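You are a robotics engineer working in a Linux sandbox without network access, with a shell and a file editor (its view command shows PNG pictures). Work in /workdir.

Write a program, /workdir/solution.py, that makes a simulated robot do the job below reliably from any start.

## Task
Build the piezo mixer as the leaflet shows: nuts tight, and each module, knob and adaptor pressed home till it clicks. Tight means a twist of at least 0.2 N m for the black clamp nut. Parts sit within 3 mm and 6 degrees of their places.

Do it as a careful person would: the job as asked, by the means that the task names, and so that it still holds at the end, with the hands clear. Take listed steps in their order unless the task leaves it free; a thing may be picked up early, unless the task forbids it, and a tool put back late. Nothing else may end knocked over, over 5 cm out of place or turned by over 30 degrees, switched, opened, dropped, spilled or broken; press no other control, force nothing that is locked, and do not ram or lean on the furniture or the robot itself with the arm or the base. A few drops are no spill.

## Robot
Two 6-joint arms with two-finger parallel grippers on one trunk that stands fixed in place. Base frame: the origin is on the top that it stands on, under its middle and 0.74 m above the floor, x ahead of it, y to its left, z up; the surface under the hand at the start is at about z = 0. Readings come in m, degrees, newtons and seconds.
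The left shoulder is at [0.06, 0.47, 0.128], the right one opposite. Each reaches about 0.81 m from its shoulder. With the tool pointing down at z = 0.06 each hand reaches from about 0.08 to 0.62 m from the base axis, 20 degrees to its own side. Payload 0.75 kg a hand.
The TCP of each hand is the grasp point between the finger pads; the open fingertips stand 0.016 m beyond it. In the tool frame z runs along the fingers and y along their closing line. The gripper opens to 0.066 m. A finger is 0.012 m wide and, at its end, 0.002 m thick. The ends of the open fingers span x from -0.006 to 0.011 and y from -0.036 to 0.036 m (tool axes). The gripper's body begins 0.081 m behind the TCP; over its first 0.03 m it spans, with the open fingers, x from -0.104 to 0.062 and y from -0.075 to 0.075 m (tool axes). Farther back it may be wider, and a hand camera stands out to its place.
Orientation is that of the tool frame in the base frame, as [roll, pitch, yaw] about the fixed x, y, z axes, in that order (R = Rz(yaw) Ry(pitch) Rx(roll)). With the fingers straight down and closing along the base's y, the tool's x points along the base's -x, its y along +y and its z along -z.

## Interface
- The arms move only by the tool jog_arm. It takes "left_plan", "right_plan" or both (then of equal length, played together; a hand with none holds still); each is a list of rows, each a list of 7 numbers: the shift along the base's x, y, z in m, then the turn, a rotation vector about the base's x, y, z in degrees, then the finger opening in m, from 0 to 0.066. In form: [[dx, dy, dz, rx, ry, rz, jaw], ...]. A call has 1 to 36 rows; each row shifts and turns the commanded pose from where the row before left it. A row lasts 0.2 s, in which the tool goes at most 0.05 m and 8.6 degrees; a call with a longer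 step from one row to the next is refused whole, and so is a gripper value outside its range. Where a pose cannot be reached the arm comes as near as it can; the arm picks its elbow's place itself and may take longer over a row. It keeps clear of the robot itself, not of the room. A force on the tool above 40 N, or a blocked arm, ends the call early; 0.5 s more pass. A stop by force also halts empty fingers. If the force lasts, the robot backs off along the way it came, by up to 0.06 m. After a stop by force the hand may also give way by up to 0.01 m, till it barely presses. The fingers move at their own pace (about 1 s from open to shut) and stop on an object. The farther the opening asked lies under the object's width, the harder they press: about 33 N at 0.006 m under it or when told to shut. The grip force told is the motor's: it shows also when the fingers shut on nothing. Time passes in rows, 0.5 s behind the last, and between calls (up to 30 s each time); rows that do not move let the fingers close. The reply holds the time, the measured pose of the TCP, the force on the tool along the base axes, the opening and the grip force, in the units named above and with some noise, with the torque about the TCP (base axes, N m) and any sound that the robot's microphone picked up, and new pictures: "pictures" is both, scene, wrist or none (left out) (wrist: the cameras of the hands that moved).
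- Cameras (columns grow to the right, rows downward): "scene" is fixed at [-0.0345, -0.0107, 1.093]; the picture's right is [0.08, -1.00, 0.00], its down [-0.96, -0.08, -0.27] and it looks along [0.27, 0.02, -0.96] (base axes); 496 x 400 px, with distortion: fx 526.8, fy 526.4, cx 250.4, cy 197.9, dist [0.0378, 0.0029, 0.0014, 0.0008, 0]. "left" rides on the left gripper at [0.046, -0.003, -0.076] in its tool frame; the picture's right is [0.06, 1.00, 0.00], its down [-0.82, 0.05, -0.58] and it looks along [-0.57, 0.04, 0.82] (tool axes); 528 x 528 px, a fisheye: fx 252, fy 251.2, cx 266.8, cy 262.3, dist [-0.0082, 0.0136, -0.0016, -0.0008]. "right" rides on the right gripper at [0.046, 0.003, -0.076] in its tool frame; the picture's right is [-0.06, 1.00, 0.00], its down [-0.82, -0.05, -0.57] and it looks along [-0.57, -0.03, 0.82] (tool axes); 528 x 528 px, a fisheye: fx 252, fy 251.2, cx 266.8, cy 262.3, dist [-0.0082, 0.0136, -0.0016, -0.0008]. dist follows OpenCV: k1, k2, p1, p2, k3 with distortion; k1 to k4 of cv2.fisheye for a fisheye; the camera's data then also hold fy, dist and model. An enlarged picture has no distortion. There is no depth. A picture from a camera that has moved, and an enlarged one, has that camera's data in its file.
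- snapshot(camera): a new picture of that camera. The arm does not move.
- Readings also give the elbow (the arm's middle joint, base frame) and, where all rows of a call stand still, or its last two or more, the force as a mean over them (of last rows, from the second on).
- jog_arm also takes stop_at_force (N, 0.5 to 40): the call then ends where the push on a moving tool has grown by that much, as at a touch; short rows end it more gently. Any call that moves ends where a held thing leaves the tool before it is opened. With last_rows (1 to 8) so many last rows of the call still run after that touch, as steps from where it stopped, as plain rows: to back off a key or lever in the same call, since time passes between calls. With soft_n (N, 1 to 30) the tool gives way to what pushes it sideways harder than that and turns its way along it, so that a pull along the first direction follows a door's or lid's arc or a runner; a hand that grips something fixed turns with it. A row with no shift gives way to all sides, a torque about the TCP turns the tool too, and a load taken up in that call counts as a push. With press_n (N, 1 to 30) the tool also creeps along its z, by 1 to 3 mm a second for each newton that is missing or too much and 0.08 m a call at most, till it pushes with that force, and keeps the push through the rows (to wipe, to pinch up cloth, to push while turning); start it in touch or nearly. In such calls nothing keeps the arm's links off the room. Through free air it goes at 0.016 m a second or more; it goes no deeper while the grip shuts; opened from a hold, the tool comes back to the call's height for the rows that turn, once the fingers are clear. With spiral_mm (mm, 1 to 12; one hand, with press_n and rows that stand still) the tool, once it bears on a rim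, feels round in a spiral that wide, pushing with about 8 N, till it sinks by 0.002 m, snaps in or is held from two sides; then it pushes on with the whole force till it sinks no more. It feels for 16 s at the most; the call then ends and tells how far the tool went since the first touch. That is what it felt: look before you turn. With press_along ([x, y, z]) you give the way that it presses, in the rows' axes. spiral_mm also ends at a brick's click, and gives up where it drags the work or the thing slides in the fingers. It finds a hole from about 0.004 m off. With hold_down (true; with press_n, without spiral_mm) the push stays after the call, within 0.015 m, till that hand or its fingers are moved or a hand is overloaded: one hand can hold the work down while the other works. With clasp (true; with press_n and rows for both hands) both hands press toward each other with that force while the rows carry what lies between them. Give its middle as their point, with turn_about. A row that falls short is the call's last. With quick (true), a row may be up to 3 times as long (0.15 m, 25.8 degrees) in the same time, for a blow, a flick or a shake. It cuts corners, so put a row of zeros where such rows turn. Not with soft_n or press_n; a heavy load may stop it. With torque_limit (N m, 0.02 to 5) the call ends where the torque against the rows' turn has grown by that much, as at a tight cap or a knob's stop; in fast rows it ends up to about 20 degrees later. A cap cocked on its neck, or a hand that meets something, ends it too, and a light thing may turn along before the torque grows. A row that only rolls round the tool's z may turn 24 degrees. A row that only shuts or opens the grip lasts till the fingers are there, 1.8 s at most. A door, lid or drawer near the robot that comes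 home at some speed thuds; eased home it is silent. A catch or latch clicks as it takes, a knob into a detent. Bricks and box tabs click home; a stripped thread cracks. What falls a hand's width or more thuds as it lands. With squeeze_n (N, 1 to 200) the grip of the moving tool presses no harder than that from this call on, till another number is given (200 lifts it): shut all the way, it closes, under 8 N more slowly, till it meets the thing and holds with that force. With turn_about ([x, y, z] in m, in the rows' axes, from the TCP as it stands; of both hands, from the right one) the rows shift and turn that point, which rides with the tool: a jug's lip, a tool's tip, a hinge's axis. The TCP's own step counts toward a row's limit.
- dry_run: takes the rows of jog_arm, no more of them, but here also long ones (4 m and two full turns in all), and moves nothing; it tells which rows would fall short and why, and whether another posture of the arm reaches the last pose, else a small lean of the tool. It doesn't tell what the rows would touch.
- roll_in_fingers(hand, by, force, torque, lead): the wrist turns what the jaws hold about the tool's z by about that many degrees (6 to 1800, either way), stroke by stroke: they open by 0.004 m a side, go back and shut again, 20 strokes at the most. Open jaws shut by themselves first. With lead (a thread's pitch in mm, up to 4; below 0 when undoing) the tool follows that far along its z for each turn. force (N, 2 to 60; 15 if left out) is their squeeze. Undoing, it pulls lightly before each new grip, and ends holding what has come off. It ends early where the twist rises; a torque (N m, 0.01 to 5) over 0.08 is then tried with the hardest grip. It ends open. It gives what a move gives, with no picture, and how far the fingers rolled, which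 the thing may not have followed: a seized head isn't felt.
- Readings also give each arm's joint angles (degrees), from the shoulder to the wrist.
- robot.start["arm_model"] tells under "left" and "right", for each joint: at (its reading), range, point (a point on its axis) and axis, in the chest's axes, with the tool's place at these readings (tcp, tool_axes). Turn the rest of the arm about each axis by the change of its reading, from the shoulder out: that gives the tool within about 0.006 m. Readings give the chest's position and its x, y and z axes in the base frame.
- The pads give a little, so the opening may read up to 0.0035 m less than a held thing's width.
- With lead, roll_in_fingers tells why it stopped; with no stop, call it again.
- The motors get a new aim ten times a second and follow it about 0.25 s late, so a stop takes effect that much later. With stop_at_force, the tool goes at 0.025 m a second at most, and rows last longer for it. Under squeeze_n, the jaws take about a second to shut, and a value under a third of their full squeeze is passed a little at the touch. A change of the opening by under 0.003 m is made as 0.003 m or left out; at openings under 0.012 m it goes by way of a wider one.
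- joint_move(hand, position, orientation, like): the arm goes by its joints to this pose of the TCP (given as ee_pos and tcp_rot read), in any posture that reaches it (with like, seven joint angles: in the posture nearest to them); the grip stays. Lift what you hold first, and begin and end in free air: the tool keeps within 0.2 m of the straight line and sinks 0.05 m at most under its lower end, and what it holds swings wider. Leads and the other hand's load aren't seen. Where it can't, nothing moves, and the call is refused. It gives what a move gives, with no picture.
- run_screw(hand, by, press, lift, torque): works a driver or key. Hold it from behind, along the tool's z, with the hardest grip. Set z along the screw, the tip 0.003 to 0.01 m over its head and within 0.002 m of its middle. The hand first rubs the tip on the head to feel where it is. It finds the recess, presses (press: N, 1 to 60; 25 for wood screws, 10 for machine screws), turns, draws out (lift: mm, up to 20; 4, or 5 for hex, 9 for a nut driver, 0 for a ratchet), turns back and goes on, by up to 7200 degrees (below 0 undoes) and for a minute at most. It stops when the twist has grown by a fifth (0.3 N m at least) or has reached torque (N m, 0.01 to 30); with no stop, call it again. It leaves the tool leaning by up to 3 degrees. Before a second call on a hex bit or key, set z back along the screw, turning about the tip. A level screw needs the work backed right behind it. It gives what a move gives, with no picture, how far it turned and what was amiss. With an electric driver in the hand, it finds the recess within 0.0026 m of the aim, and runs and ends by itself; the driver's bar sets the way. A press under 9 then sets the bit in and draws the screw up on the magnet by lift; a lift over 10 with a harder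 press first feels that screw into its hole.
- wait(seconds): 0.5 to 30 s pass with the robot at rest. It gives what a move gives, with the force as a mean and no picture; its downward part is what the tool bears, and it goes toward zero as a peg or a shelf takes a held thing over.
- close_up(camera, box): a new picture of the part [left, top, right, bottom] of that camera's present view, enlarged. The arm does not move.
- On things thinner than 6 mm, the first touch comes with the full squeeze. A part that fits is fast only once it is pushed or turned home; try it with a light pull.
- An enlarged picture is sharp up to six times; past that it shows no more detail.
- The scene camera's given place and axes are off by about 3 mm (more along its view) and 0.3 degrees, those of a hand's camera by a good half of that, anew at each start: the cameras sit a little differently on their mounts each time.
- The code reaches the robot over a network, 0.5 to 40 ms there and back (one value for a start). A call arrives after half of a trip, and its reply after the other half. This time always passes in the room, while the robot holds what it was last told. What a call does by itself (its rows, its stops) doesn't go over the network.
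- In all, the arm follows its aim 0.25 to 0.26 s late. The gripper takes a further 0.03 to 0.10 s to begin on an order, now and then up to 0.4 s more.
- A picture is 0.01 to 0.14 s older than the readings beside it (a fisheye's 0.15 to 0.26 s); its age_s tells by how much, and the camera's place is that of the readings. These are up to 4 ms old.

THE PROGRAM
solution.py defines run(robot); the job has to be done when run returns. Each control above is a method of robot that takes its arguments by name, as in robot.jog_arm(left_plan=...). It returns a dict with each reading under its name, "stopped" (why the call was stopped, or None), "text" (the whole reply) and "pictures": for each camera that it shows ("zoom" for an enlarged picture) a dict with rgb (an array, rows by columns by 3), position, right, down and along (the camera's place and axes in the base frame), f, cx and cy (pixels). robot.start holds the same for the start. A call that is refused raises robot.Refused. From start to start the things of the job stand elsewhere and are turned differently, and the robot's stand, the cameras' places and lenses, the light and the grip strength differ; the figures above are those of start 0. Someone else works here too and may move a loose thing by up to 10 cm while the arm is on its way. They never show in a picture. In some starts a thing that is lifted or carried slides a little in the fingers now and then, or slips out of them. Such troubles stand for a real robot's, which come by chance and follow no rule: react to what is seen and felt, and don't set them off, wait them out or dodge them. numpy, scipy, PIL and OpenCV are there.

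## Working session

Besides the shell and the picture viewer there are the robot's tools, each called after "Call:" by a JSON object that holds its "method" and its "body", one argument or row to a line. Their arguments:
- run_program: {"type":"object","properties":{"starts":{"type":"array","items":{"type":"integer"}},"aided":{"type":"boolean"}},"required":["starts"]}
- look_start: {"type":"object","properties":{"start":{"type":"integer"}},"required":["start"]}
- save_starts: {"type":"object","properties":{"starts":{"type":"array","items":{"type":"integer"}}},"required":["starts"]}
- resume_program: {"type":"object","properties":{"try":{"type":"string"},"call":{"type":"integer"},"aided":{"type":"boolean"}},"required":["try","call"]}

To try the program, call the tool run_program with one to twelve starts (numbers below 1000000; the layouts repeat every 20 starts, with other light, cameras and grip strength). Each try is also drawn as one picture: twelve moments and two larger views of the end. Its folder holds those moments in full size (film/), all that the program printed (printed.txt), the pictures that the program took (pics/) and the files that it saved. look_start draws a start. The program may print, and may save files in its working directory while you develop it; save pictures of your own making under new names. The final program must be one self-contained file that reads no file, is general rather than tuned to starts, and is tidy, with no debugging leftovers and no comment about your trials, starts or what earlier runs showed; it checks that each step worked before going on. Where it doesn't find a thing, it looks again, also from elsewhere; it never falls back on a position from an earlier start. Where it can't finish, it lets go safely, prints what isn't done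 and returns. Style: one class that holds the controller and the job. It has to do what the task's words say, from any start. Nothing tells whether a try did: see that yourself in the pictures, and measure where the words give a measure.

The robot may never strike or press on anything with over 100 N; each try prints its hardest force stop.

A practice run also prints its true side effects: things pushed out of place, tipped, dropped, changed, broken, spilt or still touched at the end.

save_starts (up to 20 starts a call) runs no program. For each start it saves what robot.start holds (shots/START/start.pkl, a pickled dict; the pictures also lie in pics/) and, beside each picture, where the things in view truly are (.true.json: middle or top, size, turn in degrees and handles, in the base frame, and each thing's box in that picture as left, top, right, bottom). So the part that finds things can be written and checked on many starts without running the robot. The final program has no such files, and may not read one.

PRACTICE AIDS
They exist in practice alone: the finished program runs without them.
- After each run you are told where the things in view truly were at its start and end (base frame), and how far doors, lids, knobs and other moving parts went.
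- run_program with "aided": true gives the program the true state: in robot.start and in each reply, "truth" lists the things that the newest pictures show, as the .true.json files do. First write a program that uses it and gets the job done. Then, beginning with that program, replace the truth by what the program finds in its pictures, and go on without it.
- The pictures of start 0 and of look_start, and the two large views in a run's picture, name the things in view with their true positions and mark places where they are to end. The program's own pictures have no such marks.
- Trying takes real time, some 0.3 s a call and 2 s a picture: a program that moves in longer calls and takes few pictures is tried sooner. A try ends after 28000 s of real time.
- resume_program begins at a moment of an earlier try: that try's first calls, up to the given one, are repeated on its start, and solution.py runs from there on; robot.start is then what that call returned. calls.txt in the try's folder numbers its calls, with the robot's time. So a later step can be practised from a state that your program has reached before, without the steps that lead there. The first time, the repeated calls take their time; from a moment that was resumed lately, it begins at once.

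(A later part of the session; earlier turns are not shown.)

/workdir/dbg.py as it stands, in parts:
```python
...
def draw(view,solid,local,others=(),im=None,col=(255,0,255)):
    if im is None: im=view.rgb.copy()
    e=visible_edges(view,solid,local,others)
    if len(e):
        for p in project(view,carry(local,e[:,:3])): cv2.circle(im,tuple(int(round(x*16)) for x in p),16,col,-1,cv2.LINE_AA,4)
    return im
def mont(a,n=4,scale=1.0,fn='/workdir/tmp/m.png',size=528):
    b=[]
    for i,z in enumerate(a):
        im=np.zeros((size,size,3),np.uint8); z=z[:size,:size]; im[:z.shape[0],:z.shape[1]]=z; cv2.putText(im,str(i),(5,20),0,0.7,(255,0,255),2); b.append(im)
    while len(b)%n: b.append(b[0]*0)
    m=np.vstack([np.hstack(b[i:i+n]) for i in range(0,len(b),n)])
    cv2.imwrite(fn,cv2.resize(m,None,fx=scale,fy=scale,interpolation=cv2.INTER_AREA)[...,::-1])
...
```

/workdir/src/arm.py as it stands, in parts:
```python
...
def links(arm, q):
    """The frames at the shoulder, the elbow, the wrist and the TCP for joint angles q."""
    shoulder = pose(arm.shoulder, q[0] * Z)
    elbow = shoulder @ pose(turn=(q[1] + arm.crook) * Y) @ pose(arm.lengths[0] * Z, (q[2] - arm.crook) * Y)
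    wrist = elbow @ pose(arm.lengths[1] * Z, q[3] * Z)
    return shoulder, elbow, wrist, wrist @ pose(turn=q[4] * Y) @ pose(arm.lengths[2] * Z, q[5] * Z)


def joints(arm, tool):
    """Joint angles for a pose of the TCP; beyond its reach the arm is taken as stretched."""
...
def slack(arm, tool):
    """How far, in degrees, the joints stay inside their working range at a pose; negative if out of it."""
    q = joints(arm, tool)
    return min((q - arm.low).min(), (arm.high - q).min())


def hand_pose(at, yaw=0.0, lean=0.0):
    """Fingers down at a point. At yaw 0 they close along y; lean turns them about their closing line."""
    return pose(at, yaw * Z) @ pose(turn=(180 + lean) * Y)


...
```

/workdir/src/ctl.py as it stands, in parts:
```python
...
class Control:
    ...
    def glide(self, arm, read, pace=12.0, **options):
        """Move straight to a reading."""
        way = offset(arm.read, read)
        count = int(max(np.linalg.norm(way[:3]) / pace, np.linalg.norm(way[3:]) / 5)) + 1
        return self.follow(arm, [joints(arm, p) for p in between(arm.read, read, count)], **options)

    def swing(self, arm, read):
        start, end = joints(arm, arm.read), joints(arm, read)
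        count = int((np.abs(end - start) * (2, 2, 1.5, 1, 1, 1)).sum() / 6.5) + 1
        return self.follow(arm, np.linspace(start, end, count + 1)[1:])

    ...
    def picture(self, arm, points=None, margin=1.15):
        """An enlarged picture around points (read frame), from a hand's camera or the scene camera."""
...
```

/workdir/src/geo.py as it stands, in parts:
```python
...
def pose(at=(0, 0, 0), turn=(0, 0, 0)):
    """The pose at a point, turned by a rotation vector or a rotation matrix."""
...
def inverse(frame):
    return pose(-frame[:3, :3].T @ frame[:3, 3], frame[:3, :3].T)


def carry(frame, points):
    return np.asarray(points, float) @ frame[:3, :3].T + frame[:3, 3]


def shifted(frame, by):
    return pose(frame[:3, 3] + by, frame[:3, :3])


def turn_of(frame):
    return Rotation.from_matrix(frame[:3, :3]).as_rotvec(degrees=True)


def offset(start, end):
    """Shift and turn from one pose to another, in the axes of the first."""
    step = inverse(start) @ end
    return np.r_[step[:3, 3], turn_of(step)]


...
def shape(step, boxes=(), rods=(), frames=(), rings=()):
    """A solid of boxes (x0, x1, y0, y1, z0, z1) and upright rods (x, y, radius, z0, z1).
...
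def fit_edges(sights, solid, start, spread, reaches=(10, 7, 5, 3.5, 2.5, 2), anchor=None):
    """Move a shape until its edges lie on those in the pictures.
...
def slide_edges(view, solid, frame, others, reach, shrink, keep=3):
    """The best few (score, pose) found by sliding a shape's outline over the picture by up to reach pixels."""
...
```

View /workdir/tmp/m.png

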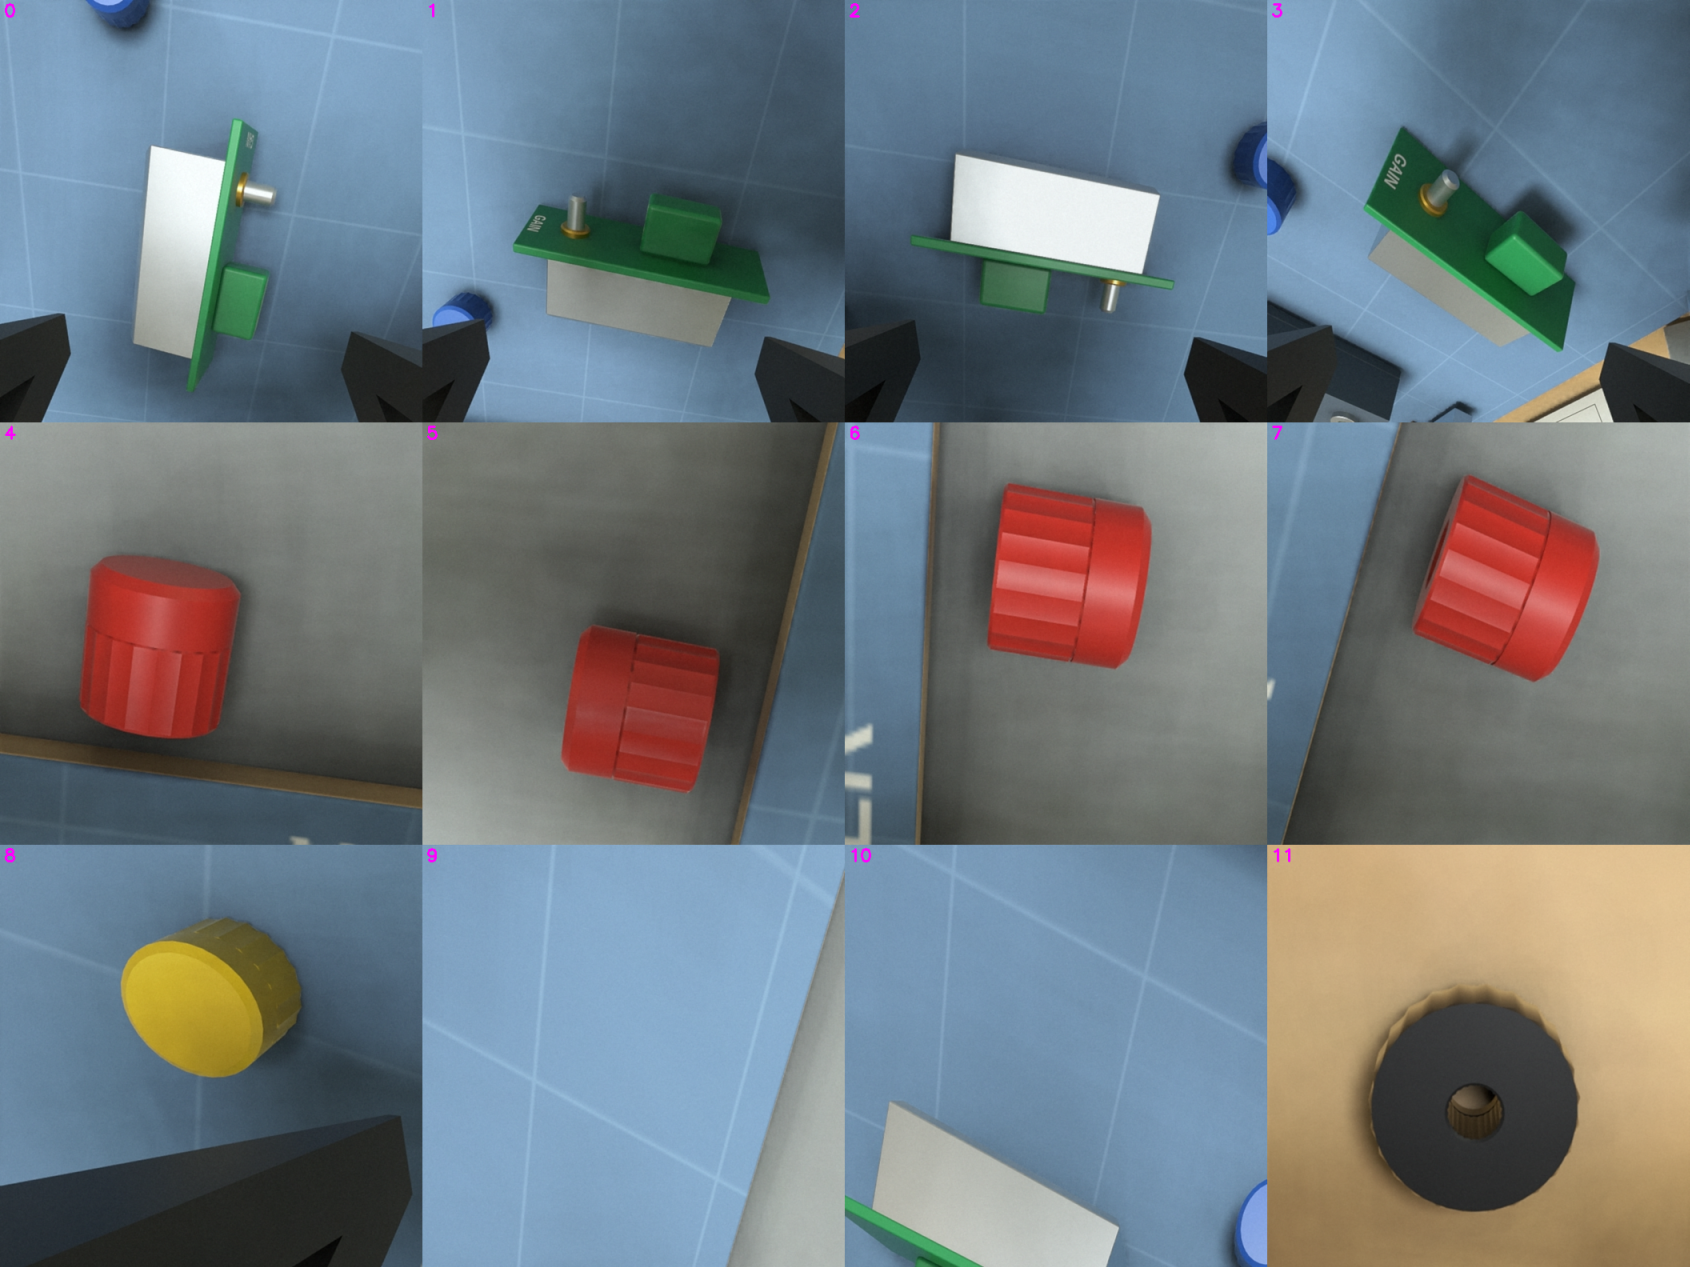

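```bash
cd /workdir
cat > src/parts.py <<'E'
from geo import *
#--
# ---------------------------------------------------------------- the kit
# x points away from the robot. The console's, the rack's and the bar's origins lie on their tops,
# a module's under its plate, a knob's and a nut's at the bottom, an adaptor's at the foot of its body.

COLOURS = ("red", "yellow", "green", "blue", "white")
SLOTS = (72, 36, 0, -36, -72)
JACKS = [(-54, y) for y in SLOTS[:4]]
STUDS = [(56, 106), (56, -106)]
RACK_HOLES = (66, 22, -22, -66)


def console_shape(step):
    return shape(
        step, boxes=[(-75, 75, -122, 122, -35, 0)],
        rods=[(*jack, 7.5, 0, 2) for jack in JACKS]
        + [(*stud, *rod) for stud in STUDS for rod in ((7, 0, 3.3), (3, 3.3, 31))],
        frames=[frame for y in SLOTS for frame in ((-12.6, 52.6, y - 12.6, y + 12.6, 0),
                                                   (-34, -27, y - 13, y + 13, 0.3))],
        rings=[(*jack, 4.7, 2) for jack in JACKS] + [(*stud, 2, 32.5) for stud in STUDS])


def module_shape(step):
    return shape(step, boxes=[(-32, 32, -12, 12, -24.4, 0), (-42, 43, -17, 17, 0, 2.5), (-1.8, 21.8, -6, 6, 2.5, 18)],
                 rods=[(-25, 0, 5, 2.5, 4.3), (-25, 0, 3, 4.3, 13.9)], rings=[(-25, 0, 2, 14.9)])


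def knob_shape(step):
    return shape(step, rods=[(0, 0, 9.5, 0, 16.6), (0, 0, 8.3, 17.8, 17.85)], rings=[(0, 0, 9.5, 10.4)])


def nut_shape(step):
    return shape(step, rods=[(0, 0, 13, 3.5, 14)], rings=[(0, 0, 3.4, 14)])


def bar_shape(step):
    return shape(step, boxes=[(-7, 7, -118, 118, -12, 0)], rings=[(0, y, 4, 0) for _, y in STUDS])


def adaptor_shape(step):
    return shape(step, rods=[(0, 0, 3.17, -25, 0), (0, 0, 6.9, 0, 25.7), (0, 0, 4.1, 25.7, 34)], rings=[(0, 0, 1.7, 34)])


def rack_shape(step):
    return shape(step, boxes=[(-12, 12, -82, 82, -28, 0)])


def finger_shape(gap):
    """Both fingers in the tool's frame, as stairs of boxes."""
    boxes = []
    for low, high in ((8, 16), (-2, 8), (-14, -2), (-30, -14), (-48, -30), (-75, -48)):
        back = 16 - (low + high) / 2
        wide, thick = 5.5 + 0.3 * back, min(2 + 0.33 * back, 21)
        boxes += [(2 - wide, 2 + wide, *sorted((side * gap / 2, side * (gap / 2 + thick))), low, high)
                  for side in (-1, 1)]
    return shape(12, boxes=boxes)
E
cat > solution.py <<'E'
import sys; sys.path.insert(0,'/workdir/src'); sys.path.insert(0,'/workdir')
from ctl import *
from parts import *
import pickle
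np.set_printoptions(precision=2,suppress=True,linewidth=200)
def run(robot):
    c=Control(robot); rng=np.random.default_rng(0); log=[]
    bar=[t for t in robot.start['truth'] if 'bar' in t['name']] if isinstance(robot.start['truth'],list) else [t for t in robot.start['truth']['things'] if 'bar' in t['name']]
    W=pose(1000*np.array(bar[0]['centre'])+(-126,0,23)); C=console_shape(3)
    for arm in c.arms.values(): c.swing(arm,hand_pose((200,380*arm.sign,220),-40*arm.sign))
    for arm in c.arms.values():
        n=0
        while n<22:
            yaw=rng.uniform(-180,180); lean=rng.uniform(-50,50); d=rng.uniform(110,200)
            aim=carry(W,(rng.uniform(-50,20),rng.uniform(-40,100)*arm.sign,0))
            T=hand_pose((0,0,0),yaw,lean); cam=T@arm.mount
            T=shifted(T,aim-d*(cam[:3,2]-0.25*cam[:3,1])-cam[:3,3])
            pts=carry(T,[(0,0,16),(60,0,-80),(-108,0,-110),(0,0,-200)])
            if slack(arm,T)<5 or pts[:,2].min()<105 or pts[:,0].max()>W[0,3]+150 or pts[:,0].min()<130 or (pts[:,1]*arm.sign).min()<-160: continue
            n+=1
            U=arm.read.copy(); U[2,3]=max(U[2,3],170); c.glide(arm,U,30)
            U=T.copy(); U[2,3]=max(U[2,3],170); c.swing(arm,U); c.glide(arm,T,20)
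            v=c.picture(arm,carry(W,C.edges[:,:3]),1.0)
            log.append(dict(side=arm.side,view=v,read=arm.read,q=joints(arm,arm.read),yaw=yaw,lean=lean))
        U=arm.read.copy(); U[2,3]=max(U[2,3],200); c.glide(arm,U,30)
        c.swing(arm,hand_pose((200,380*arm.sign,220),-40*arm.sign))
    for l in log: l['view'].soft=None
    pickle.dump((W,log,c.arms),open('log.pkl','wb'))
E
```

```text
(no output)
```

Call:
{"method": "run_program", "body": {
  "starts": [4,1,9],
  "aided": true
}}

```text
start 4: the program ran to its end; ended at 551 s after 207 calls; force stops 0; side effects: none; picture: runs/010_start4/film.png
truly, at the start (base frame, m): locking bar middle [0.448, -0.04, 0.021], turned -90.0 degrees; red module middle [0.427, 0.324, 0.016], turned 80.0 degrees; yellow module middle [0.37, -0.205, 0.032], turned -94.0 degrees; green module middle [0.37, 0.195, 0.032], turned -88.0 degrees; blue module middle [0.371, -0.27, 0.032], turned -90.0 degrees; white module middle [0.37, 0.13, 0.032], turned -86.0 degrees; red gain knob middle [0.255, 0.356, 0.009], turned 178.0 degrees; yellow gain knob middle [0.31, 0.324, 0.009], turned -54.0 degrees; green gain knob middle [0.192, -0.232, 0.018], turned -42.0 degrees; blue gain knob middle [0.221, 0.262, 0.018], turned 10.0 degrees; white master knob middle [0.335, -0.313, 0.018], turned 120.0 degrees; gold jack adaptor middle [0.199, 0.026, 0.041], turned -88.0 degrees; gold jack adaptor middle [0.199, -0.018, 0.041], turned -89.0 degrees; gold jack adaptor middle [0.199, -0.062, 0.041], turned -91.0 degrees; gold jack adaptor middle [0.199, -0.106, 0.041], turned -91.0 degrees; black clamp nut middle [0.427, -0.344, 0.016], turned 58.0 degrees
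truly, at the end (base frame, m): locking bar middle [0.448, -0.04, 0.021], turned -90.0 degrees; red module middle [0.427, 0.324, 0.016], turned 80.0 degrees; yellow module middle [0.37, -0.205, 0.032], turned -94.0 degrees; green module middle [0.37, 0.195, 0.032], turned -88.0 degrees; blue module middle [0.371, -0.27, 0.032], turned -90.0 degrees; white module middle [0.37, 0.13, 0.032], turned -86.0 degrees; red gain knob middle [0.255, 0.356, 0.009], turned 178.0 degrees; yellow gain knob middle [0.31, 0.324, 0.009], turned -54.0 degrees; green gain knob middle [0.192, -0.232, 0.018], turned -42.0 degrees; blue gain knob middle [0.221, 0.262, 0.018], turned 10.0 degrees; white master knob middle [0.335, -0.313, 0.018], turned 120.0 degrees; gold jack adaptor middle [0.199, 0.026, 0.041], turned -88.0 degrees; gold jack adaptor middle [0.199, -0.018, 0.041], turned -89.0 degrees; gold jack adaptor middle [0.199, -0.062, 0.041], turned -91.0 degrees; gold jack adaptor middle [0.199, -0.106, 0.041], turned -91.0 degrees; black clamp nut middle [0.427, -0.344, 0.016], turned 58.0 degrees

start 1: the program ran to its end; ended at 550 s after 209 calls; force stops 0; side effects: none; picture: runs/010_start1/film.png
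truly, at the start (base frame, m): locking bar middle [0.398, 0.01, 0.021], turned -90.0 degrees; red module middle [0.365, 0.334, 0.025], turned 104.0 degrees; yellow module middle [0.32, -0.155, 0.032], turned -94.0 degrees; green module middle [0.32, 0.245, 0.032], turned -88.0 degrees; blue module middle [0.321, -0.22, 0.032], turned -90.0 degrees; white module middle [0.342, 0.174, 0.025], turned -80.0 degrees; red gain knob middle [0.251, 0.202, 0.018], turned -157.0 degrees; yellow gain knob middle [0.265, 0.287, 0.018], turned 91.0 degrees; green gain knob middle [0.121, -0.194, 0.018], turned -93.0 degrees; blue gain knob middle [0.13, 0.275, 0.018], turned 21.0 degrees; white master knob middle [0.189, -0.202, 0.018], turned 99.0 degrees; gold jack adaptor middle [0.149, 0.076, 0.041], turned -88.0 degrees; gold jack adaptor middle [0.149, 0.032, 0.041], turned -89.0 degrees; gold jack adaptor middle [0.149, -0.012, 0.041], turned -91.0 degrees; gold jack adaptor middle [0.149, -0.056, 0.041], turned -91.0 degrees; black clamp nut middle [0.411, -0.274, 0.016], turned 110.0 degrees
truly, at the end (base frame, m): locking bar middle [0.398, 0.01, 0.021], turned -90.0 degrees; red module middle [0.365, 0.334, 0.025], turned 104.0 degrees; yellow module middle [0.32, -0.155, 0.032], turned -94.0 degrees; green module middle [0.32, 0.245, 0.032], turned -88.0 degrees; blue module middle [0.321, -0.22, 0.032], turned -90.0 degrees; white module middle [0.342, 0.174, 0.025], turned -80.0 degrees; red gain knob middle [0.251, 0.202, 0.018], turned -157.0 degrees; yellow gain knob middle [0.265, 0.287, 0.018], turned 91.0 degrees; green gain knob middle [0.121, -0.194, 0.018], turned -93.0 degrees; blue gain knob middle [0.13, 0.275, 0.018], turned 21.0 degrees; white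 master knob middle [0.189, -0.202, 0.018], turned 99.0 degrees; gold jack adaptor middle [0.149, 0.076, 0.041], turned -88.0 degrees; gold jack adaptor middle [0.149, 0.032, 0.041], turned -89.0 degrees; gold jack adaptor middle [0.149, -0.012, 0.041], turned -91.0 degrees; gold jack adaptor middle [0.149, -0.056, 0.041], turned -91.0 degrees; black clamp nut middle [0.411, -0.274, 0.016], turned 110.0 degrees

start 9: the program ran to its end; ended at 551 s after 207 calls; force stops 0; side effects: none; picture: runs/010_start9/film.png
truly, at the start (base frame, m): locking bar middle [0.448, -0.04, 0.021], turned -90.0 degrees; red module middle [0.37, 0.26, 0.032], turned -86.0 degrees; yellow module middle [0.414, -0.243, 0.025], turned -3.0 degrees; green module middle [0.37, 0.195, 0.032], turned -88.0 degrees; blue module middle [0.377, -0.416, 0.016], turned 42.0 degrees; white module middle [0.413, 0.331, 0.016], turned -74.0 degrees; red gain knob middle [0.206, 0.174, 0.018], turned -174.0 degrees; yellow gain knob middle [0.33, 0.118, 0.018], turned -134.0 degrees; green gain knob middle [0.26, -0.422, 0.009], turned -134.0 degrees; blue gain knob middle [0.207, 0.356, 0.009], turned 169.0 degrees; white master knob middle [0.232, -0.269, 0.018], turned -166.0 degrees; gold jack adaptor middle [0.199, 0.026, 0.041], turned -88.0 degrees; gold jack adaptor middle [0.199, -0.018, 0.041], turned -89.0 degrees; gold jack adaptor middle [0.199, -0.062, 0.041], turned -91.0 degrees; gold jack adaptor middle [0.199, -0.106, 0.041], turned -91.0 degrees; black clamp nut middle [0.359, -0.216, 0.016], turned 42.0 degrees
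truly, at the end (base frame, m): locking bar middle [0.448, -0.04, 0.021], turned -90.0 degrees; red module middle [0.37, 0.26, 0.032], turned -86.0 degrees; yellow module middle [0.414, -0.243, 0.025], turned -3.0 degrees; green module middle [0.37, 0.195, 0.032], turned -88.0 degrees; blue module middle [0.377, -0.416, 0.016], turned 42.0 degrees; white module middle [0.413, 0.331, 0.016], turned -74.0 degrees; red gain knob middle [0.206, 0.174, 0.018], turned -174.0 degrees; yellow gain knob middle [0.33, 0.118, 0.018], turned -134.0 degrees; green gain knob middle [0.26, -0.422, 0.009], turned -134.0 degrees; blue gain knob middle [0.207, 0.356, 0.009], turned 169.0 degrees; white master knob middle [0.232, -0.269, 0.018], turned -166.0 degrees; gold jack adaptor middle [0.199, 0.026, 0.041], turned -88.0 degrees; gold jack adaptor middle [0.199, -0.018, 0.041], turned -89.0 degrees; gold jack adaptor middle [0.199, -0.062, 0.041], turned -91.0 degrees; gold jack adaptor middle [0.199, -0.106, 0.041], turned -91.0 degrees; black clamp nut middle [0.359, -0.216, 0.016], turned 42.0 degrees
```

```bash
cd /workdir; cat > tmp/e1.py <<'E'
import sys; sys.path.insert(0,'/workdir')
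from dbg import *
from parts import *
from arm import *
C=console_shape(3); res={}
for s in (4,1,9):
    W,log,arms=pickle.load(open(f'runs/010_start{s}/log.pkl','rb')); F=finger_shape(66); out=[]
    for l in log:
        v=l['view']; v.soft=cv2.GaussianBlur(v.rgb.astype(np.float32),(0,0),.9)
        arm=arms[l['side']]; oth=[(F,inverse(v.pose)@l['read'])]
        c=[]
        for roll in (-6,-3,0,3,6):
            cam=l['read']@pose(turn=roll*Z)@inverse(l['read'])@v.pose
            c+=slide_edges(v,C,inverse(cam)@W,oth,70,3)
        c.sort(key=lambda x:-x[0])
        f=max([fit_edges([(v,np.eye(4),oth)],C,p,[20]*3+[8]*3,reaches=(12,10,8,6,5,3.5,2.5,2)) for _,p in c[:6]],key=lambda f:f.count)
        true=W@inverse(f.pose)@inverse(v.pose)@l['read']
        res.setdefault((s,l['side']),[]).append((l['q'],l['read'],true,f.share,l['yaw'],l['lean']))
        out.append(draw(v,C,f.pose,oth))
    if s==4: mont(out[:12],n=4,scale=.7)
    res[s]=arms
pickle.dump(res,open('tmp/e1.pkl','wb'))
for k in [(4,'left'),(1,'right')]:
    for q,r,t,sh,yaw,lean in res[k]: print(np.round([yaw,lean]),np.round(sh,2),np.round(t[:3,3]-r[:3,3],1),np.round(offset(r,t)[3:],1),np.round(turn_of(t@inverse(r)),1))
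E
time python tmp/e1.py
```

```text
[149.  11.] 0.9 [-6.4  1.9  2.2] [-3.7 -2.2 -0.1] [-1.9  3.8 -0.5]
[-68.  -1.] 0.9 [-2.3  4.   3.6] [ 4.7 -1.3  1.7] [-3.   3.9 -1.7]
[84. 21.] 0.91 [-4.8  2.3  6.7] [-2.2  3.  -0.5] [-2.8  2.5 -0.4]
[ -7. -27.] 0.88 [-2.7  8.9 -1.8] [ 1.1  4.1 -0. ] [-0.4  4.2 -0.4]
[14. -6.] 0.88 [-5.3  5.2  3.2] [0.6 4.8 1. ] [-1.6  4.5 -1.1]
[-56.  -7.] 0.9 [-3.   4.4  3.6] [ 4.5 -0.1  0.8] [-2.5  3.6 -1.3]
[19.  9.] 0.9 [-4.3  4.7  6.5] [1.2 4.4 2.1] [-2.9  3.7 -1.8]
[-69. -23.] 0.89 [-0.2  4.2  4.1] [ 2.9 -1.5 -1.3] [-2.6  2.4  0.1]
[-120.  -10.] 0.87 [-2.4  0.9  5.9] [ 1.  -4.6  0.9] [-3.6  3.1 -1. ]
[ 28. -30.] 0.87 [-6.5  8.9 -3. ] [-1.9  4.3  1.2] [-0.   4.8 -0.1]
[37. 16.] 0.9 [-5.5  2.9  7.7] [0.8 4.5 1.1] [-3.5  2.9 -0.9]
[-43. -17.] 0.9 [-3.   5.5  1.6] [ 3.4  1.1 -0.7] [-1.7  3.2 -0.4]
[-118.  -11.] 0.88 [-2.   0.6  5.8] [ 1.2 -4.6  0.6] [-3.5  3.2 -0.8]
[23. -2.] 0.89 [-6.1  5.2  3.9] [0.5 4.5 1.3] [-2.2  3.9 -1.2]
[-176.   21.] 0.91 [-4.2  3.8 -1.3] [-0.7 -4.6  0.4] [-0.9  4.5 -0.5]
[-165.  -31.] 0.87 [-1.3 -0.  10.8] [-2.9 -3.7  3. ] [-4.9  2.6 -1. ]
[165.  22.] 0.91 [-5.9  3.4 -1.1] [-2.  -3.5 -0.4] [-1.   3.9 -0.3]
[ 10. -27.] 0.88 [-4.9  8.6 -2. ] [-0.8  4.5  0.6] [ 0.1  4.6 -0.1]
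[13. 17.] 0.9 [-4.2  3.6  8.1] [2.3 4.1 2.1] [-3.7  3.4 -1.3]
[-31.  11.] 0.94 [-3.5  4.3  4.7] [4.5 1.5 2.5] [-3.4  3.8 -1.5]
[76. 34.] 0.89 [-0.4  1.9  9.6] [-0.1  3.6 -0.9] [-3.3  1.4  0.6]
[-42.   7.] 0.91 [-4.   3.8  4.3] [4.8 1.  2. ] [-3.   4.1 -1.3]
[37.  2.] 0.85 [-0.1 -4.1  2.4] [ 0.4  0.2 -1.9] [-0.4  0.   1.9]
[156.  -6.] 0.88 [ 1.5 -2.8  1.8] [-0.5  0.2 -1.9] [-0.4 -0.1  2. ]
[154.  -3.] 0.9 [ 1.3 -2.7  1.9] [-0.7  0.6 -2. ] [-0.8 -0.2  2. ]
[-2. -3.] 0.85 [ 0.1 -3.2  2.5] [ 0.7  0.2 -1.9] [-0.8  0.3  1.9]
[166.  -4.] 0.91 [ 1.8 -2.6  2.1] [-0.6  0.1 -1.8] [-0.5  0.1  1.9]
[-149.   24.] 0.92 [ 1.  -1.4  1.7] [-0.4 -0.1 -2. ] [-1.  -0.6  1.7]
[129.  -3.] 0.86 [ 1.6 -3.3  1.1] [-0.4  0.6 -2.1] [-0.7 -0.1  2.1]
[104.  -4.] 0.85 [ 1.5 -3.9  1.1] [-0.3  0.7 -2.1] [-0.7 -0.1  2.1]
[-82.   7.] 0.88 [-0.3 -2.   2. ] [-0.1 -0.5 -2. ] [-0.4 -0.4  1.9]
[-91.  27.] 0.89 [-1.7 -1.7  0.4] [ 0.3 -0.5 -2.2] [-0.5 -0.7  2. ]
[-60.  -9.] 0.88 [-0.5 -2.1  2.3] [ 0.2 -0.4 -1.9] [-0.6  0.2  1.8]
[138.   5.] 0.88 [ 1.7 -2.9  1.9] [-0.4  0.7 -2. ] [-0.9 -0.1  1.9]
[6. 2.] 0.7 [ 6.7 -0.8  5.6] [ 1.7  4.2 -1.8] [-2.   4.1  1.9]
[159.   5.] 0.9 [ 1.6 -2.3  1.8] [-0.5  0.4 -1.9] [-0.8 -0.1  1.9]
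[-93.  30.] 0.89 [-2.  -1.5  0.2] [ 0.5 -0.5 -2.4] [-0.5 -0.8  2.3]
[87.  3.] 0.89 [ 0.9 -3.7  3.6] [ 0.2  0.5 -1.8] [-0.5 -0.   1.8]
[-57.  16.] 0.9 [-1.  -2.6  1.2] [ 0.5 -0.5 -2. ] [-0.3 -0.3  2.1]
[ 7. 11.] 0.91 [-0.5 -3.6  2.2] [ 0.6  0.1 -1.8] [-0.2  0.1  1.9]
[124. -23.] 0.87 [ 0.8 -3.1 -0.5] [-0.9  0.4 -2.1] [-0.3 -0.3  2.3]
[-173.  -26.] 0.89 [ 1.2 -1.5  0.7] [-0.9 -0.2 -1.8] [-0.   0.2  2. ]
[-59. -16.] 0.87 [-0.4 -1.8  2.8] [ 0.2 -0.4 -1.9] [-0.7  0.4  1.7]
[119. -10.] 0.91 [ 0.5 -3.4  1. ] [-0.3  0.5 -2.1] [-0.4 -0.3  2.1]
real	0m27.798s
user	0m27.697s
sys	0m0.233s
```

View /workdir/tmp/m.png

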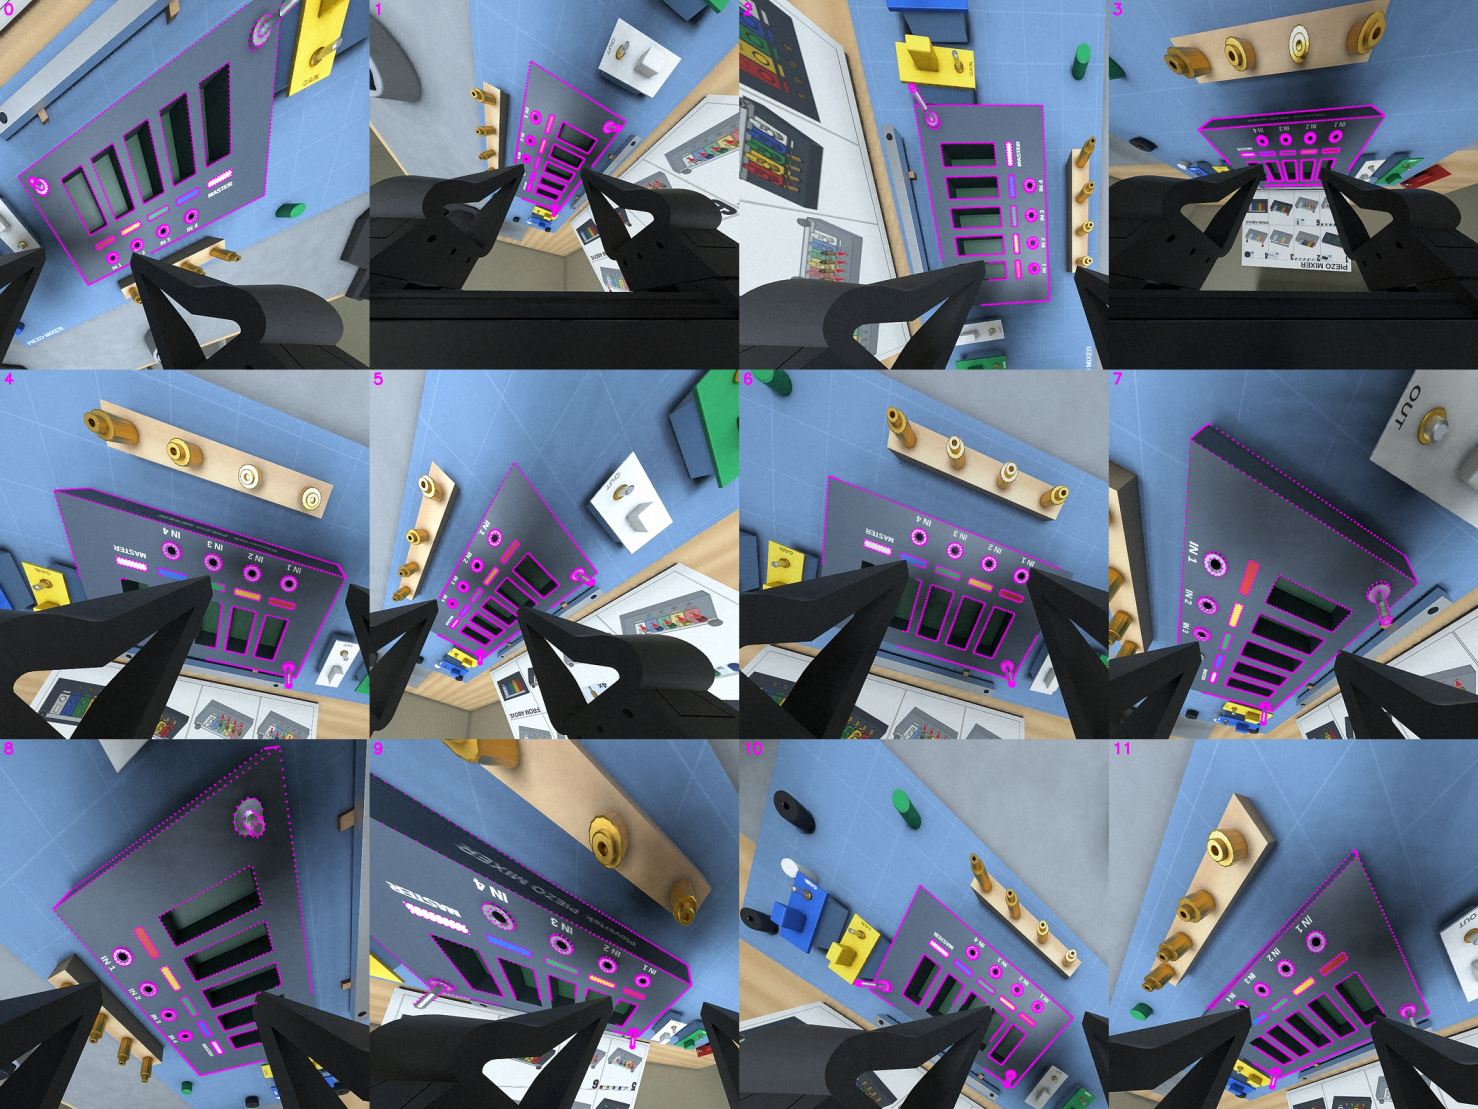

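```bash
cd /workdir; cat > tmp/e2.py <<'E'
import sys; sys.path.insert(0,'/workdir')
from dbg import *
from arm import *
res=pickle.load(open('tmp/e1.pkl','rb'))
def feats(arm,q):
    sh,el,wr,T=links(arm,q); p=T[:3,3]
    j5=wr[:3,1]
    ax=[(Z,sh[:3,3]),(sh[:3,1],sh[:3,3]),(sh[:3,1],el[:3,3]),(wr[:3,2],wr[:3,3]),(j5,wr[:3,3]),(T[:3,2],p)]
    tw=np.array([np.r_[np.radians(np.cross(a,p-o)),a] for a,o in ax])
    com=[(0.5*(sh[:3,3]+el[:3,3]),1.0,1),(0.5*(el[:3,3]+wr[:3,3]),0.7,3),(wr[:3,3]+100*T[:3,2],0.9,5)]
    tau=[sum(m*np.cross(c-o,-Z)@a/100 for c,m,j in com if j>=i) for i,(a,o) in enumerate(ax)]
    F={f'j{i+1}':tw[i] for i in range(6)}
    F.update({f'g{i+1}':tw[i]*tau[i] for i in (1,2,3,4)})
    F.update({f's{i+1}':tw[i]*np.tanh(tau[i]*10) for i in (3,4)})
    F.update({f'k{i+1}':tw[i]*np.radians(q[i]) for i in range(6)})
    for i,n in enumerate('xyz'):
        F['b'+n]=np.r_[np.eye(3)[i],0,0,0]; F['m'+n]=np.r_[T[:3,i],0,0,0]
        F['r'+n]=np.r_[np.radians(np.cross(T[:3,i],p-carry(T,(46,0,-76)))),T[:3,i]]
    return F
sets={'j':['j1','j2','j3','j4','j5','j6']}
sets['j+b+m']=sets['j']+['bx','by','bz','mx','my','mz']
sets['+g']=sets['j+b+m']+['g2','g3','g4','g5']
sets['+g+s']=sets['+g']+['s4','s5']
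sets['+g+k']=sets['+g']+['k1','k2','k3','k4','k5','k6']
for name,keys in sets.items():
  print(name,keys)
  for s in (4,1,9):
    for side in('left','right'):
        arm=res[s][side]; D=[d for d in res[s,side] if d[3]>.8]
        A=np.array([np.array([feats(arm,d[0])[k] for k in keys]).T for d in D]); y=np.array([np.r_[d[2][:3,3]-d[1][:3,3],turn_of(d[2]@inverse(d[1]))] for d in D])
        w=np.array([1,1,1,3,3,3.]); Aw=(A*w[:,None]).reshape(-1,len(keys)); yw=(y*w).ravel()
        x=np.linalg.solve(Aw.T@Aw+0.05*np.eye(len(keys)),Aw.T@yw); r=y-A@x
        print(s,side[0],len(D),np.round(np.sqrt((r**2).mean(0)),2),np.round(x,1) if name!='j' else '')
E
python tmp/e2.py
```

```text
j ['j1', 'j2', 'j3', 'j4', 'j5', 'j6']
4 l 22 [1.43 1.85 0.86 0.26 0.16 0.18] 
4 r 22 [1.41 1.34 0.68 0.31 0.41 0.16] 
1 l 22 [0.64 0.57 0.4  0.12 0.17 0.05] 
1 r 21 [1.09 0.74 0.65 0.14 0.15 0.08] 
9 l 22 [1.66 1.08 0.77 0.2  0.17 0.12] 
9 r 21 [1.93 2.07 0.71 0.28 0.31 0.22] 
j+b+m ['j1', 'j2', 'j3', 'j4', 'j5', 'j6', 'bx', 'by', 'bz', 'mx', 'my', 'mz']
4 l 22 [0.31 0.28 0.57 0.17 0.17 0.07] [ 1.5 -0.6 -0.  -4.6  0.1  2.9 -2.6  3.6 -1.2 -0.1  2.   0. ]
4 r 22 [0.44 0.33 0.51 0.26 0.33 0.1 ] [ 0.8  0.6 -0.1 -2.7 -0.7 -1.7 -6.9  0.8 -0.2 -0.4  1.5  0.6]
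1 l 22 [0.24 0.28 0.35 0.12 0.17 0.05] [ 0.1 -0.4  0.7 -0.   0.5  1.2  0.6 -0.3 -0.4  0.1 -0.9  0.6]
1 r 21 [0.24 0.18 0.52 0.12 0.13 0.07] [ 0.2 -0.3 -0.  -0.4  0.9 -1.7  2.4 -0.3 -2.5  1.1 -0.7 -1.4]
9 l 22 [0.22 0.29 0.41 0.08 0.14 0.04] [ 0.1 -0.1  0.   0.1 -0.  -4.8 -5.4 -1.8 -1.3 -2.   0.5 -1.5]
9 r 21 [0.29 0.33 0.47 0.13 0.16 0.08] [ 0.3  0.1  0.2 -0.9 -2.2 -1.5 -8.7  2.1 -1.  -2.8 -1.8  1.8]
+g ['j1', 'j2', 'j3', 'j4', 'j5', 'j6', 'bx', 'by', 'bz', 'mx', 'my', 'mz', 'g2', 'g3', 'g4', 'g5']
4 l 22 [0.32 0.25 0.55 0.17 0.16 0.07] [ 1.5 -0.4 -0.9 -4.6  0.1  2.9 -2.8  4.  -0.5 -0.1  2.   0.3 -0.   0.2  0.1 -0.1]
4 r 22 [0.43 0.35 0.51 0.24 0.33 0.1 ] [ 0.8  0.7 -0.4 -2.7 -0.7 -1.7 -7.1  0.5  0.8 -0.4  1.5  1.4 -0.   0.1  0.3  0.2]
1 l 22 [0.24 0.28 0.35 0.12 0.16 0.05] [ 0.1 -0.4  0.4 -0.   0.5  1.2  0.5 -0.3 -0.8  0.1 -0.8  0.1 -0.   0.1 -0.2 -0.3]
1 r 21 [0.26 0.16 0.51 0.12 0.13 0.07] [ 0.2 -0.1  0.1 -0.3  0.9 -1.7  2.2 -0.5 -1.7  1.1 -0.7 -1.1 -0.  -0.   0.2  0.1]
9 l 22 [0.2  0.29 0.38 0.09 0.14 0.04] [ 0.1  0.  -0.8  0.1 -0.1 -4.8 -5.6 -1.5 -0.6 -2.   0.5 -1.3 -0.   0.2  0.1 -0.2]
9 r 21 [0.26 0.33 0.46 0.14 0.16 0.08] [ 0.3  0.1  0.3 -0.9 -2.2 -1.5 -8.5  2.1 -1.  -2.8 -1.8  1.8 -0.  -0.   0.1 -0.2]
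+g+s ['j1', 'j2', 'j3', 'j4', 'j5', 'j6', 'bx', 'by', 'bz', 'mx', 'my', 'mz', 'g2', 'g3', 'g4', 'g5', 's4', 's5']
4 l 22 [0.32 0.25 0.55 0.17 0.16 0.07] [ 1.5 -0.4 -0.8 -4.6  0.1  2.9 -2.8  4.  -0.5 -0.1  2.   0.3 -0.   0.2  0.1 -0.3 -0.   0. ]
4 r 22 [0.43 0.35 0.51 0.24 0.33 0.1 ] [ 0.8  0.7 -0.4 -2.7 -0.7 -1.7 -7.1  0.5  0.8 -0.4  1.5  1.4 -0.   0.1  0.2  0.1  0.   0. ]
1 l 22 [0.26 0.27 0.35 0.11 0.16 0.05] [ 0.1 -0.4  0.3 -0.   0.5  1.2  0.5 -0.3 -0.8  0.1 -0.9  0.1 -0.   0.1 -0.3  0.2  0.  -0.1]
1 r 21 [0.26 0.16 0.52 0.12 0.13 0.07] [ 0.2 -0.1  0.1 -0.3  0.9 -1.7  2.2 -0.5 -1.7  1.1 -0.7 -1.1 -0.  -0.   0.2 -0.  -0.   0. ]
9 l 22 [0.2  0.3  0.38 0.09 0.13 0.04] [ 0.1  0.  -0.9  0.1 -0.1 -4.8 -5.6 -1.5 -0.6 -2.   0.5 -1.3 -0.   0.2  0.2 -0.2 -0.  -0. ]
9 r 21 [0.26 0.33 0.46 0.14 0.16 0.08] [ 0.3  0.1  0.3 -0.9 -2.2 -1.5 -8.5  2.1 -1.1 -2.8 -1.9  1.8 -0.  -0.   0.  -0.7  0.   0.1]
+g+k ['j1', 'j2', 'j3', 'j4', 'j5', 'j6', 'bx', 'by', 'bz', 'mx', 'my', 'mz', 'g2', 'g3', 'g4', 'g5', 'k1', 'k2', 'k3', 'k4', 'k5', 'k6']
4 l 22 [0.32 0.28 0.47 0.15 0.16 0.07] [ 1.6  1.4 -2.3 -4.6  1.   2.9 -2.7  3.6 -0.6 -0.1  2.   0.7 -0.3  0.7 -0.4 -1.2  0.1  1.5 -0.2 -0.4 -0.6  0. ]
4 r 22 [0.4  0.37 0.51 0.23 0.33 0.1 ] [ 0.5 -0.4  1.5 -2.7 -0.4 -1.7 -6.8  1.6  0.1 -0.4  1.5  1.5  0.2 -0.3 -0.9  0.4  0.2 -1.  -0.2 -0.9 -0.2  0. ]
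1 l 22 [0.24 0.27 0.34 0.12 0.16 0.05] [ 0.2  0.3  0.2 -0.   0.5  1.2  0.6 -0.8 -0.9  0.1 -0.8  0.3 -0.2  0.2 -0.6 -0.3  0.1  0.8 -0.1 -0.3  0.   0. ]
1 r 21 [0.22 0.19 0.49 0.1  0.13 0.07] [ 0.8  0.4 -0.9 -0.3  0.6 -1.6  1.9 -1.9 -0.8  1.2 -0.7 -1.7 -0.1  0.1  0.8 -0.1 -0.4  0.2  0.2  0.5  0.1 -0. ]
9 l 22 [0.22 0.28 0.32 0.08 0.13 0.04] [-0.1 -1.1  0.2  0.1 -0.1 -4.8 -5.7 -1.1 -0.5 -2.   0.4 -1.9  0.2 -0.1  0.6 -0.2 -0.2 -1.2  0.   0.5 -0.   0. ]
9 r 21 [0.25 0.3  0.44 0.13 0.16 0.08] [ 0.3 -0.8  1.8 -0.9 -1.8 -1.5 -8.3  2.4 -1.5 -2.8 -1.8  1.4  0.2 -0.3  0.4 -0.4 -0.  -1.1 -0.2  0.2 -0.3  0. ]
```

```bash
cd /workdir; cat > tmp/e3.py <<'E'
import sys; sys.path.insert(0,'/workdir')
from dbg import *
from arm import *
res=pickle.load(open('tmp/e1.pkl','rb'))
def model(arm,q,e):
    return shifted(links(arm,q+e[:6])[3],e[6:9])@arm.mount@pose(e[9:12],e[12:15])@inverse(arm.mount)
for bs in (0.01,3):
 for n in (30,5):
  print('base sigma',bs,'n',n)
  for s in (4,1,9):
    W=pickle.load(open(f'runs/010_start{s}/log.pkl','rb'))[0]
    D={side:[d for d in res[s,side] if d[3]>.8] for side in('left','right')}
    sig=np.r_[[1,1,1,3,2,3],[bs]*3,[1.7]*3,[.2]*3]; sig=np.r_[sig,sig,10,10,3,.1,.1,1]
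    def errs(x,sl):
        Wn=W@pose(x[30:33],x[33:36])
        return np.array([offset(model(res[s][side],d[0],x[15*k:15*k+15]),Wn@inverse(W)@d[2]) for k,side in enumerate(D) for d in D[side][sl]])
    x=least_squares(lambda x:np.r_[(errs(x,slice(n))/([.4]*3+[.12]*3)).ravel(),x/sig],np.zeros(36),x_scale=sig).x
    print(s,np.sqrt((errs(x,slice(5 if n==5 else 0,None))**2).mean(0)),'console',np.round(x[30:],1)); 
    if n>5: print('   ',np.round(x[:15],1),np.round(x[15:30],1))
E
time python tmp/e3.py
```

```text
base sigma 0.01 n 30
4 [0.29 0.41 0.48 0.1  0.12 0.07] console [ 5.6  0.   1.6  0.2 -0.   0.2]
    [ 1.9 -0.6  0.1 -4.5  0.4  3.   0.   0.   0.   2.1  0.1 -0.3 -0.1 -0.  -0. ] [ 0.9  0.2  0.1 -2.7 -0.8 -1.7 -0.  -0.  -0.   1.2 -1.   1.3 -0.3  0.2  0.1]
1 [0.18 0.27 0.36 0.1  0.12 0.05] console [-0.7 -0.2  1.9 -0.1 -0.2 -0.1]
    [ 0.  -0.6  0.7  0.1  0.5  1.2  0.  -0.  -0.  -1.  -0.6  0.5 -0.   0.1  0.1] [ 0.2 -0.2 -0.1 -0.6  0.9 -1.6 -0.   0.  -0.  -0.7  0.  -1.7  0.1  0.   0. ]
9 [0.25 0.31 0.44 0.09 0.11 0.04] console [ 5.3  1.  -0.8  0.   0.3  0.2]
    [ 0.2  0.2 -0.2 -0.1 -0.  -4.9  0.  -0.   0.   0.   2.7  0.   0.1  0.  -0. ] [ 0.7  0.4  0.1 -0.7 -2.2 -1.4 -0.   0.  -0.  -1.9  0.9  3.4 -0.1  0.1  0.1]
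base sigma 0.01 n 5
4 [0.49 0.81 0.76 0.11 0.12 0.11] console [ 4.7 -2.2  2.6  0.1 -0.   0.2]
1 [0.46 0.45 0.61 0.15 0.13 0.07] console [ 0.8  0.2 -0.2  0.  -0.1 -0. ]
9 [0.31 0.45 0.49 0.17 0.1  0.07] console [ 5.7  0.4 -0.2 -0.   0.2  0.2]
base sigma 3 n 30
4 [0.26 0.29 0.39 0.09 0.13 0.06] console [ 4.3 -0.9  0.6  0.4  0.  -0. ]
    [ 1.6 -0.2  0.  -4.5  0.2  2.9  1.1  1.4  3.3  2.  -0.2  0.3 -0.1 -0.  -0. ] [ 0.9  0.1 -0.1 -2.6 -0.6 -1.6 -1.5 -1.3 -3.9  1.2 -0.6  0.6 -0.4  0.2  0.1]
1 [0.17 0.28 0.36 0.1  0.12 0.05] console [-0.5 -0.2  1.4 -0.1 -0.2 -0.1]
    [ 0.1 -0.6  0.7  0.1  0.5  1.2  0.1 -0.2 -0.6 -1.  -0.6  0.5 -0.   0.1  0.1] [ 0.1 -0.3 -0.1 -0.6  0.9 -1.6 -0.   0.2 -0.8 -0.7  0.  -1.7  0.1  0.   0. ]
9 [0.24 0.27 0.36 0.08 0.11 0.04] console [6.2 0.7 0.2 0.1 0.2 0.1]
    [ 0.3  0.1  0.  -0.  -0.  -4.8  0.2 -1.7  1.   0.1  2.7 -0.   0.   0.  -0. ] [ 0.4  0.1  0.2 -0.7 -2.1 -1.6 -0.8  1.6 -1.2 -1.9  1.1  3.1 -0.1  0.1  0.1]
base sigma 3 n 5
4 [0.46 0.82 0.77 0.11 0.12 0.09] console [ 4.6 -3.1  1.7  0.1 -0.   0. ]
1 [0.45 0.45 0.67 0.15 0.13 0.08] console [ 0.2  0.2 -0.4  0.  -0.  -0. ]
9 [0.39 0.43 0.44 0.13 0.12 0.05] console [6.6 0.  0.6 0.1 0.1 0.1]
real	0m10.210s
user	0m13.622s
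sys	0m0.227s
```

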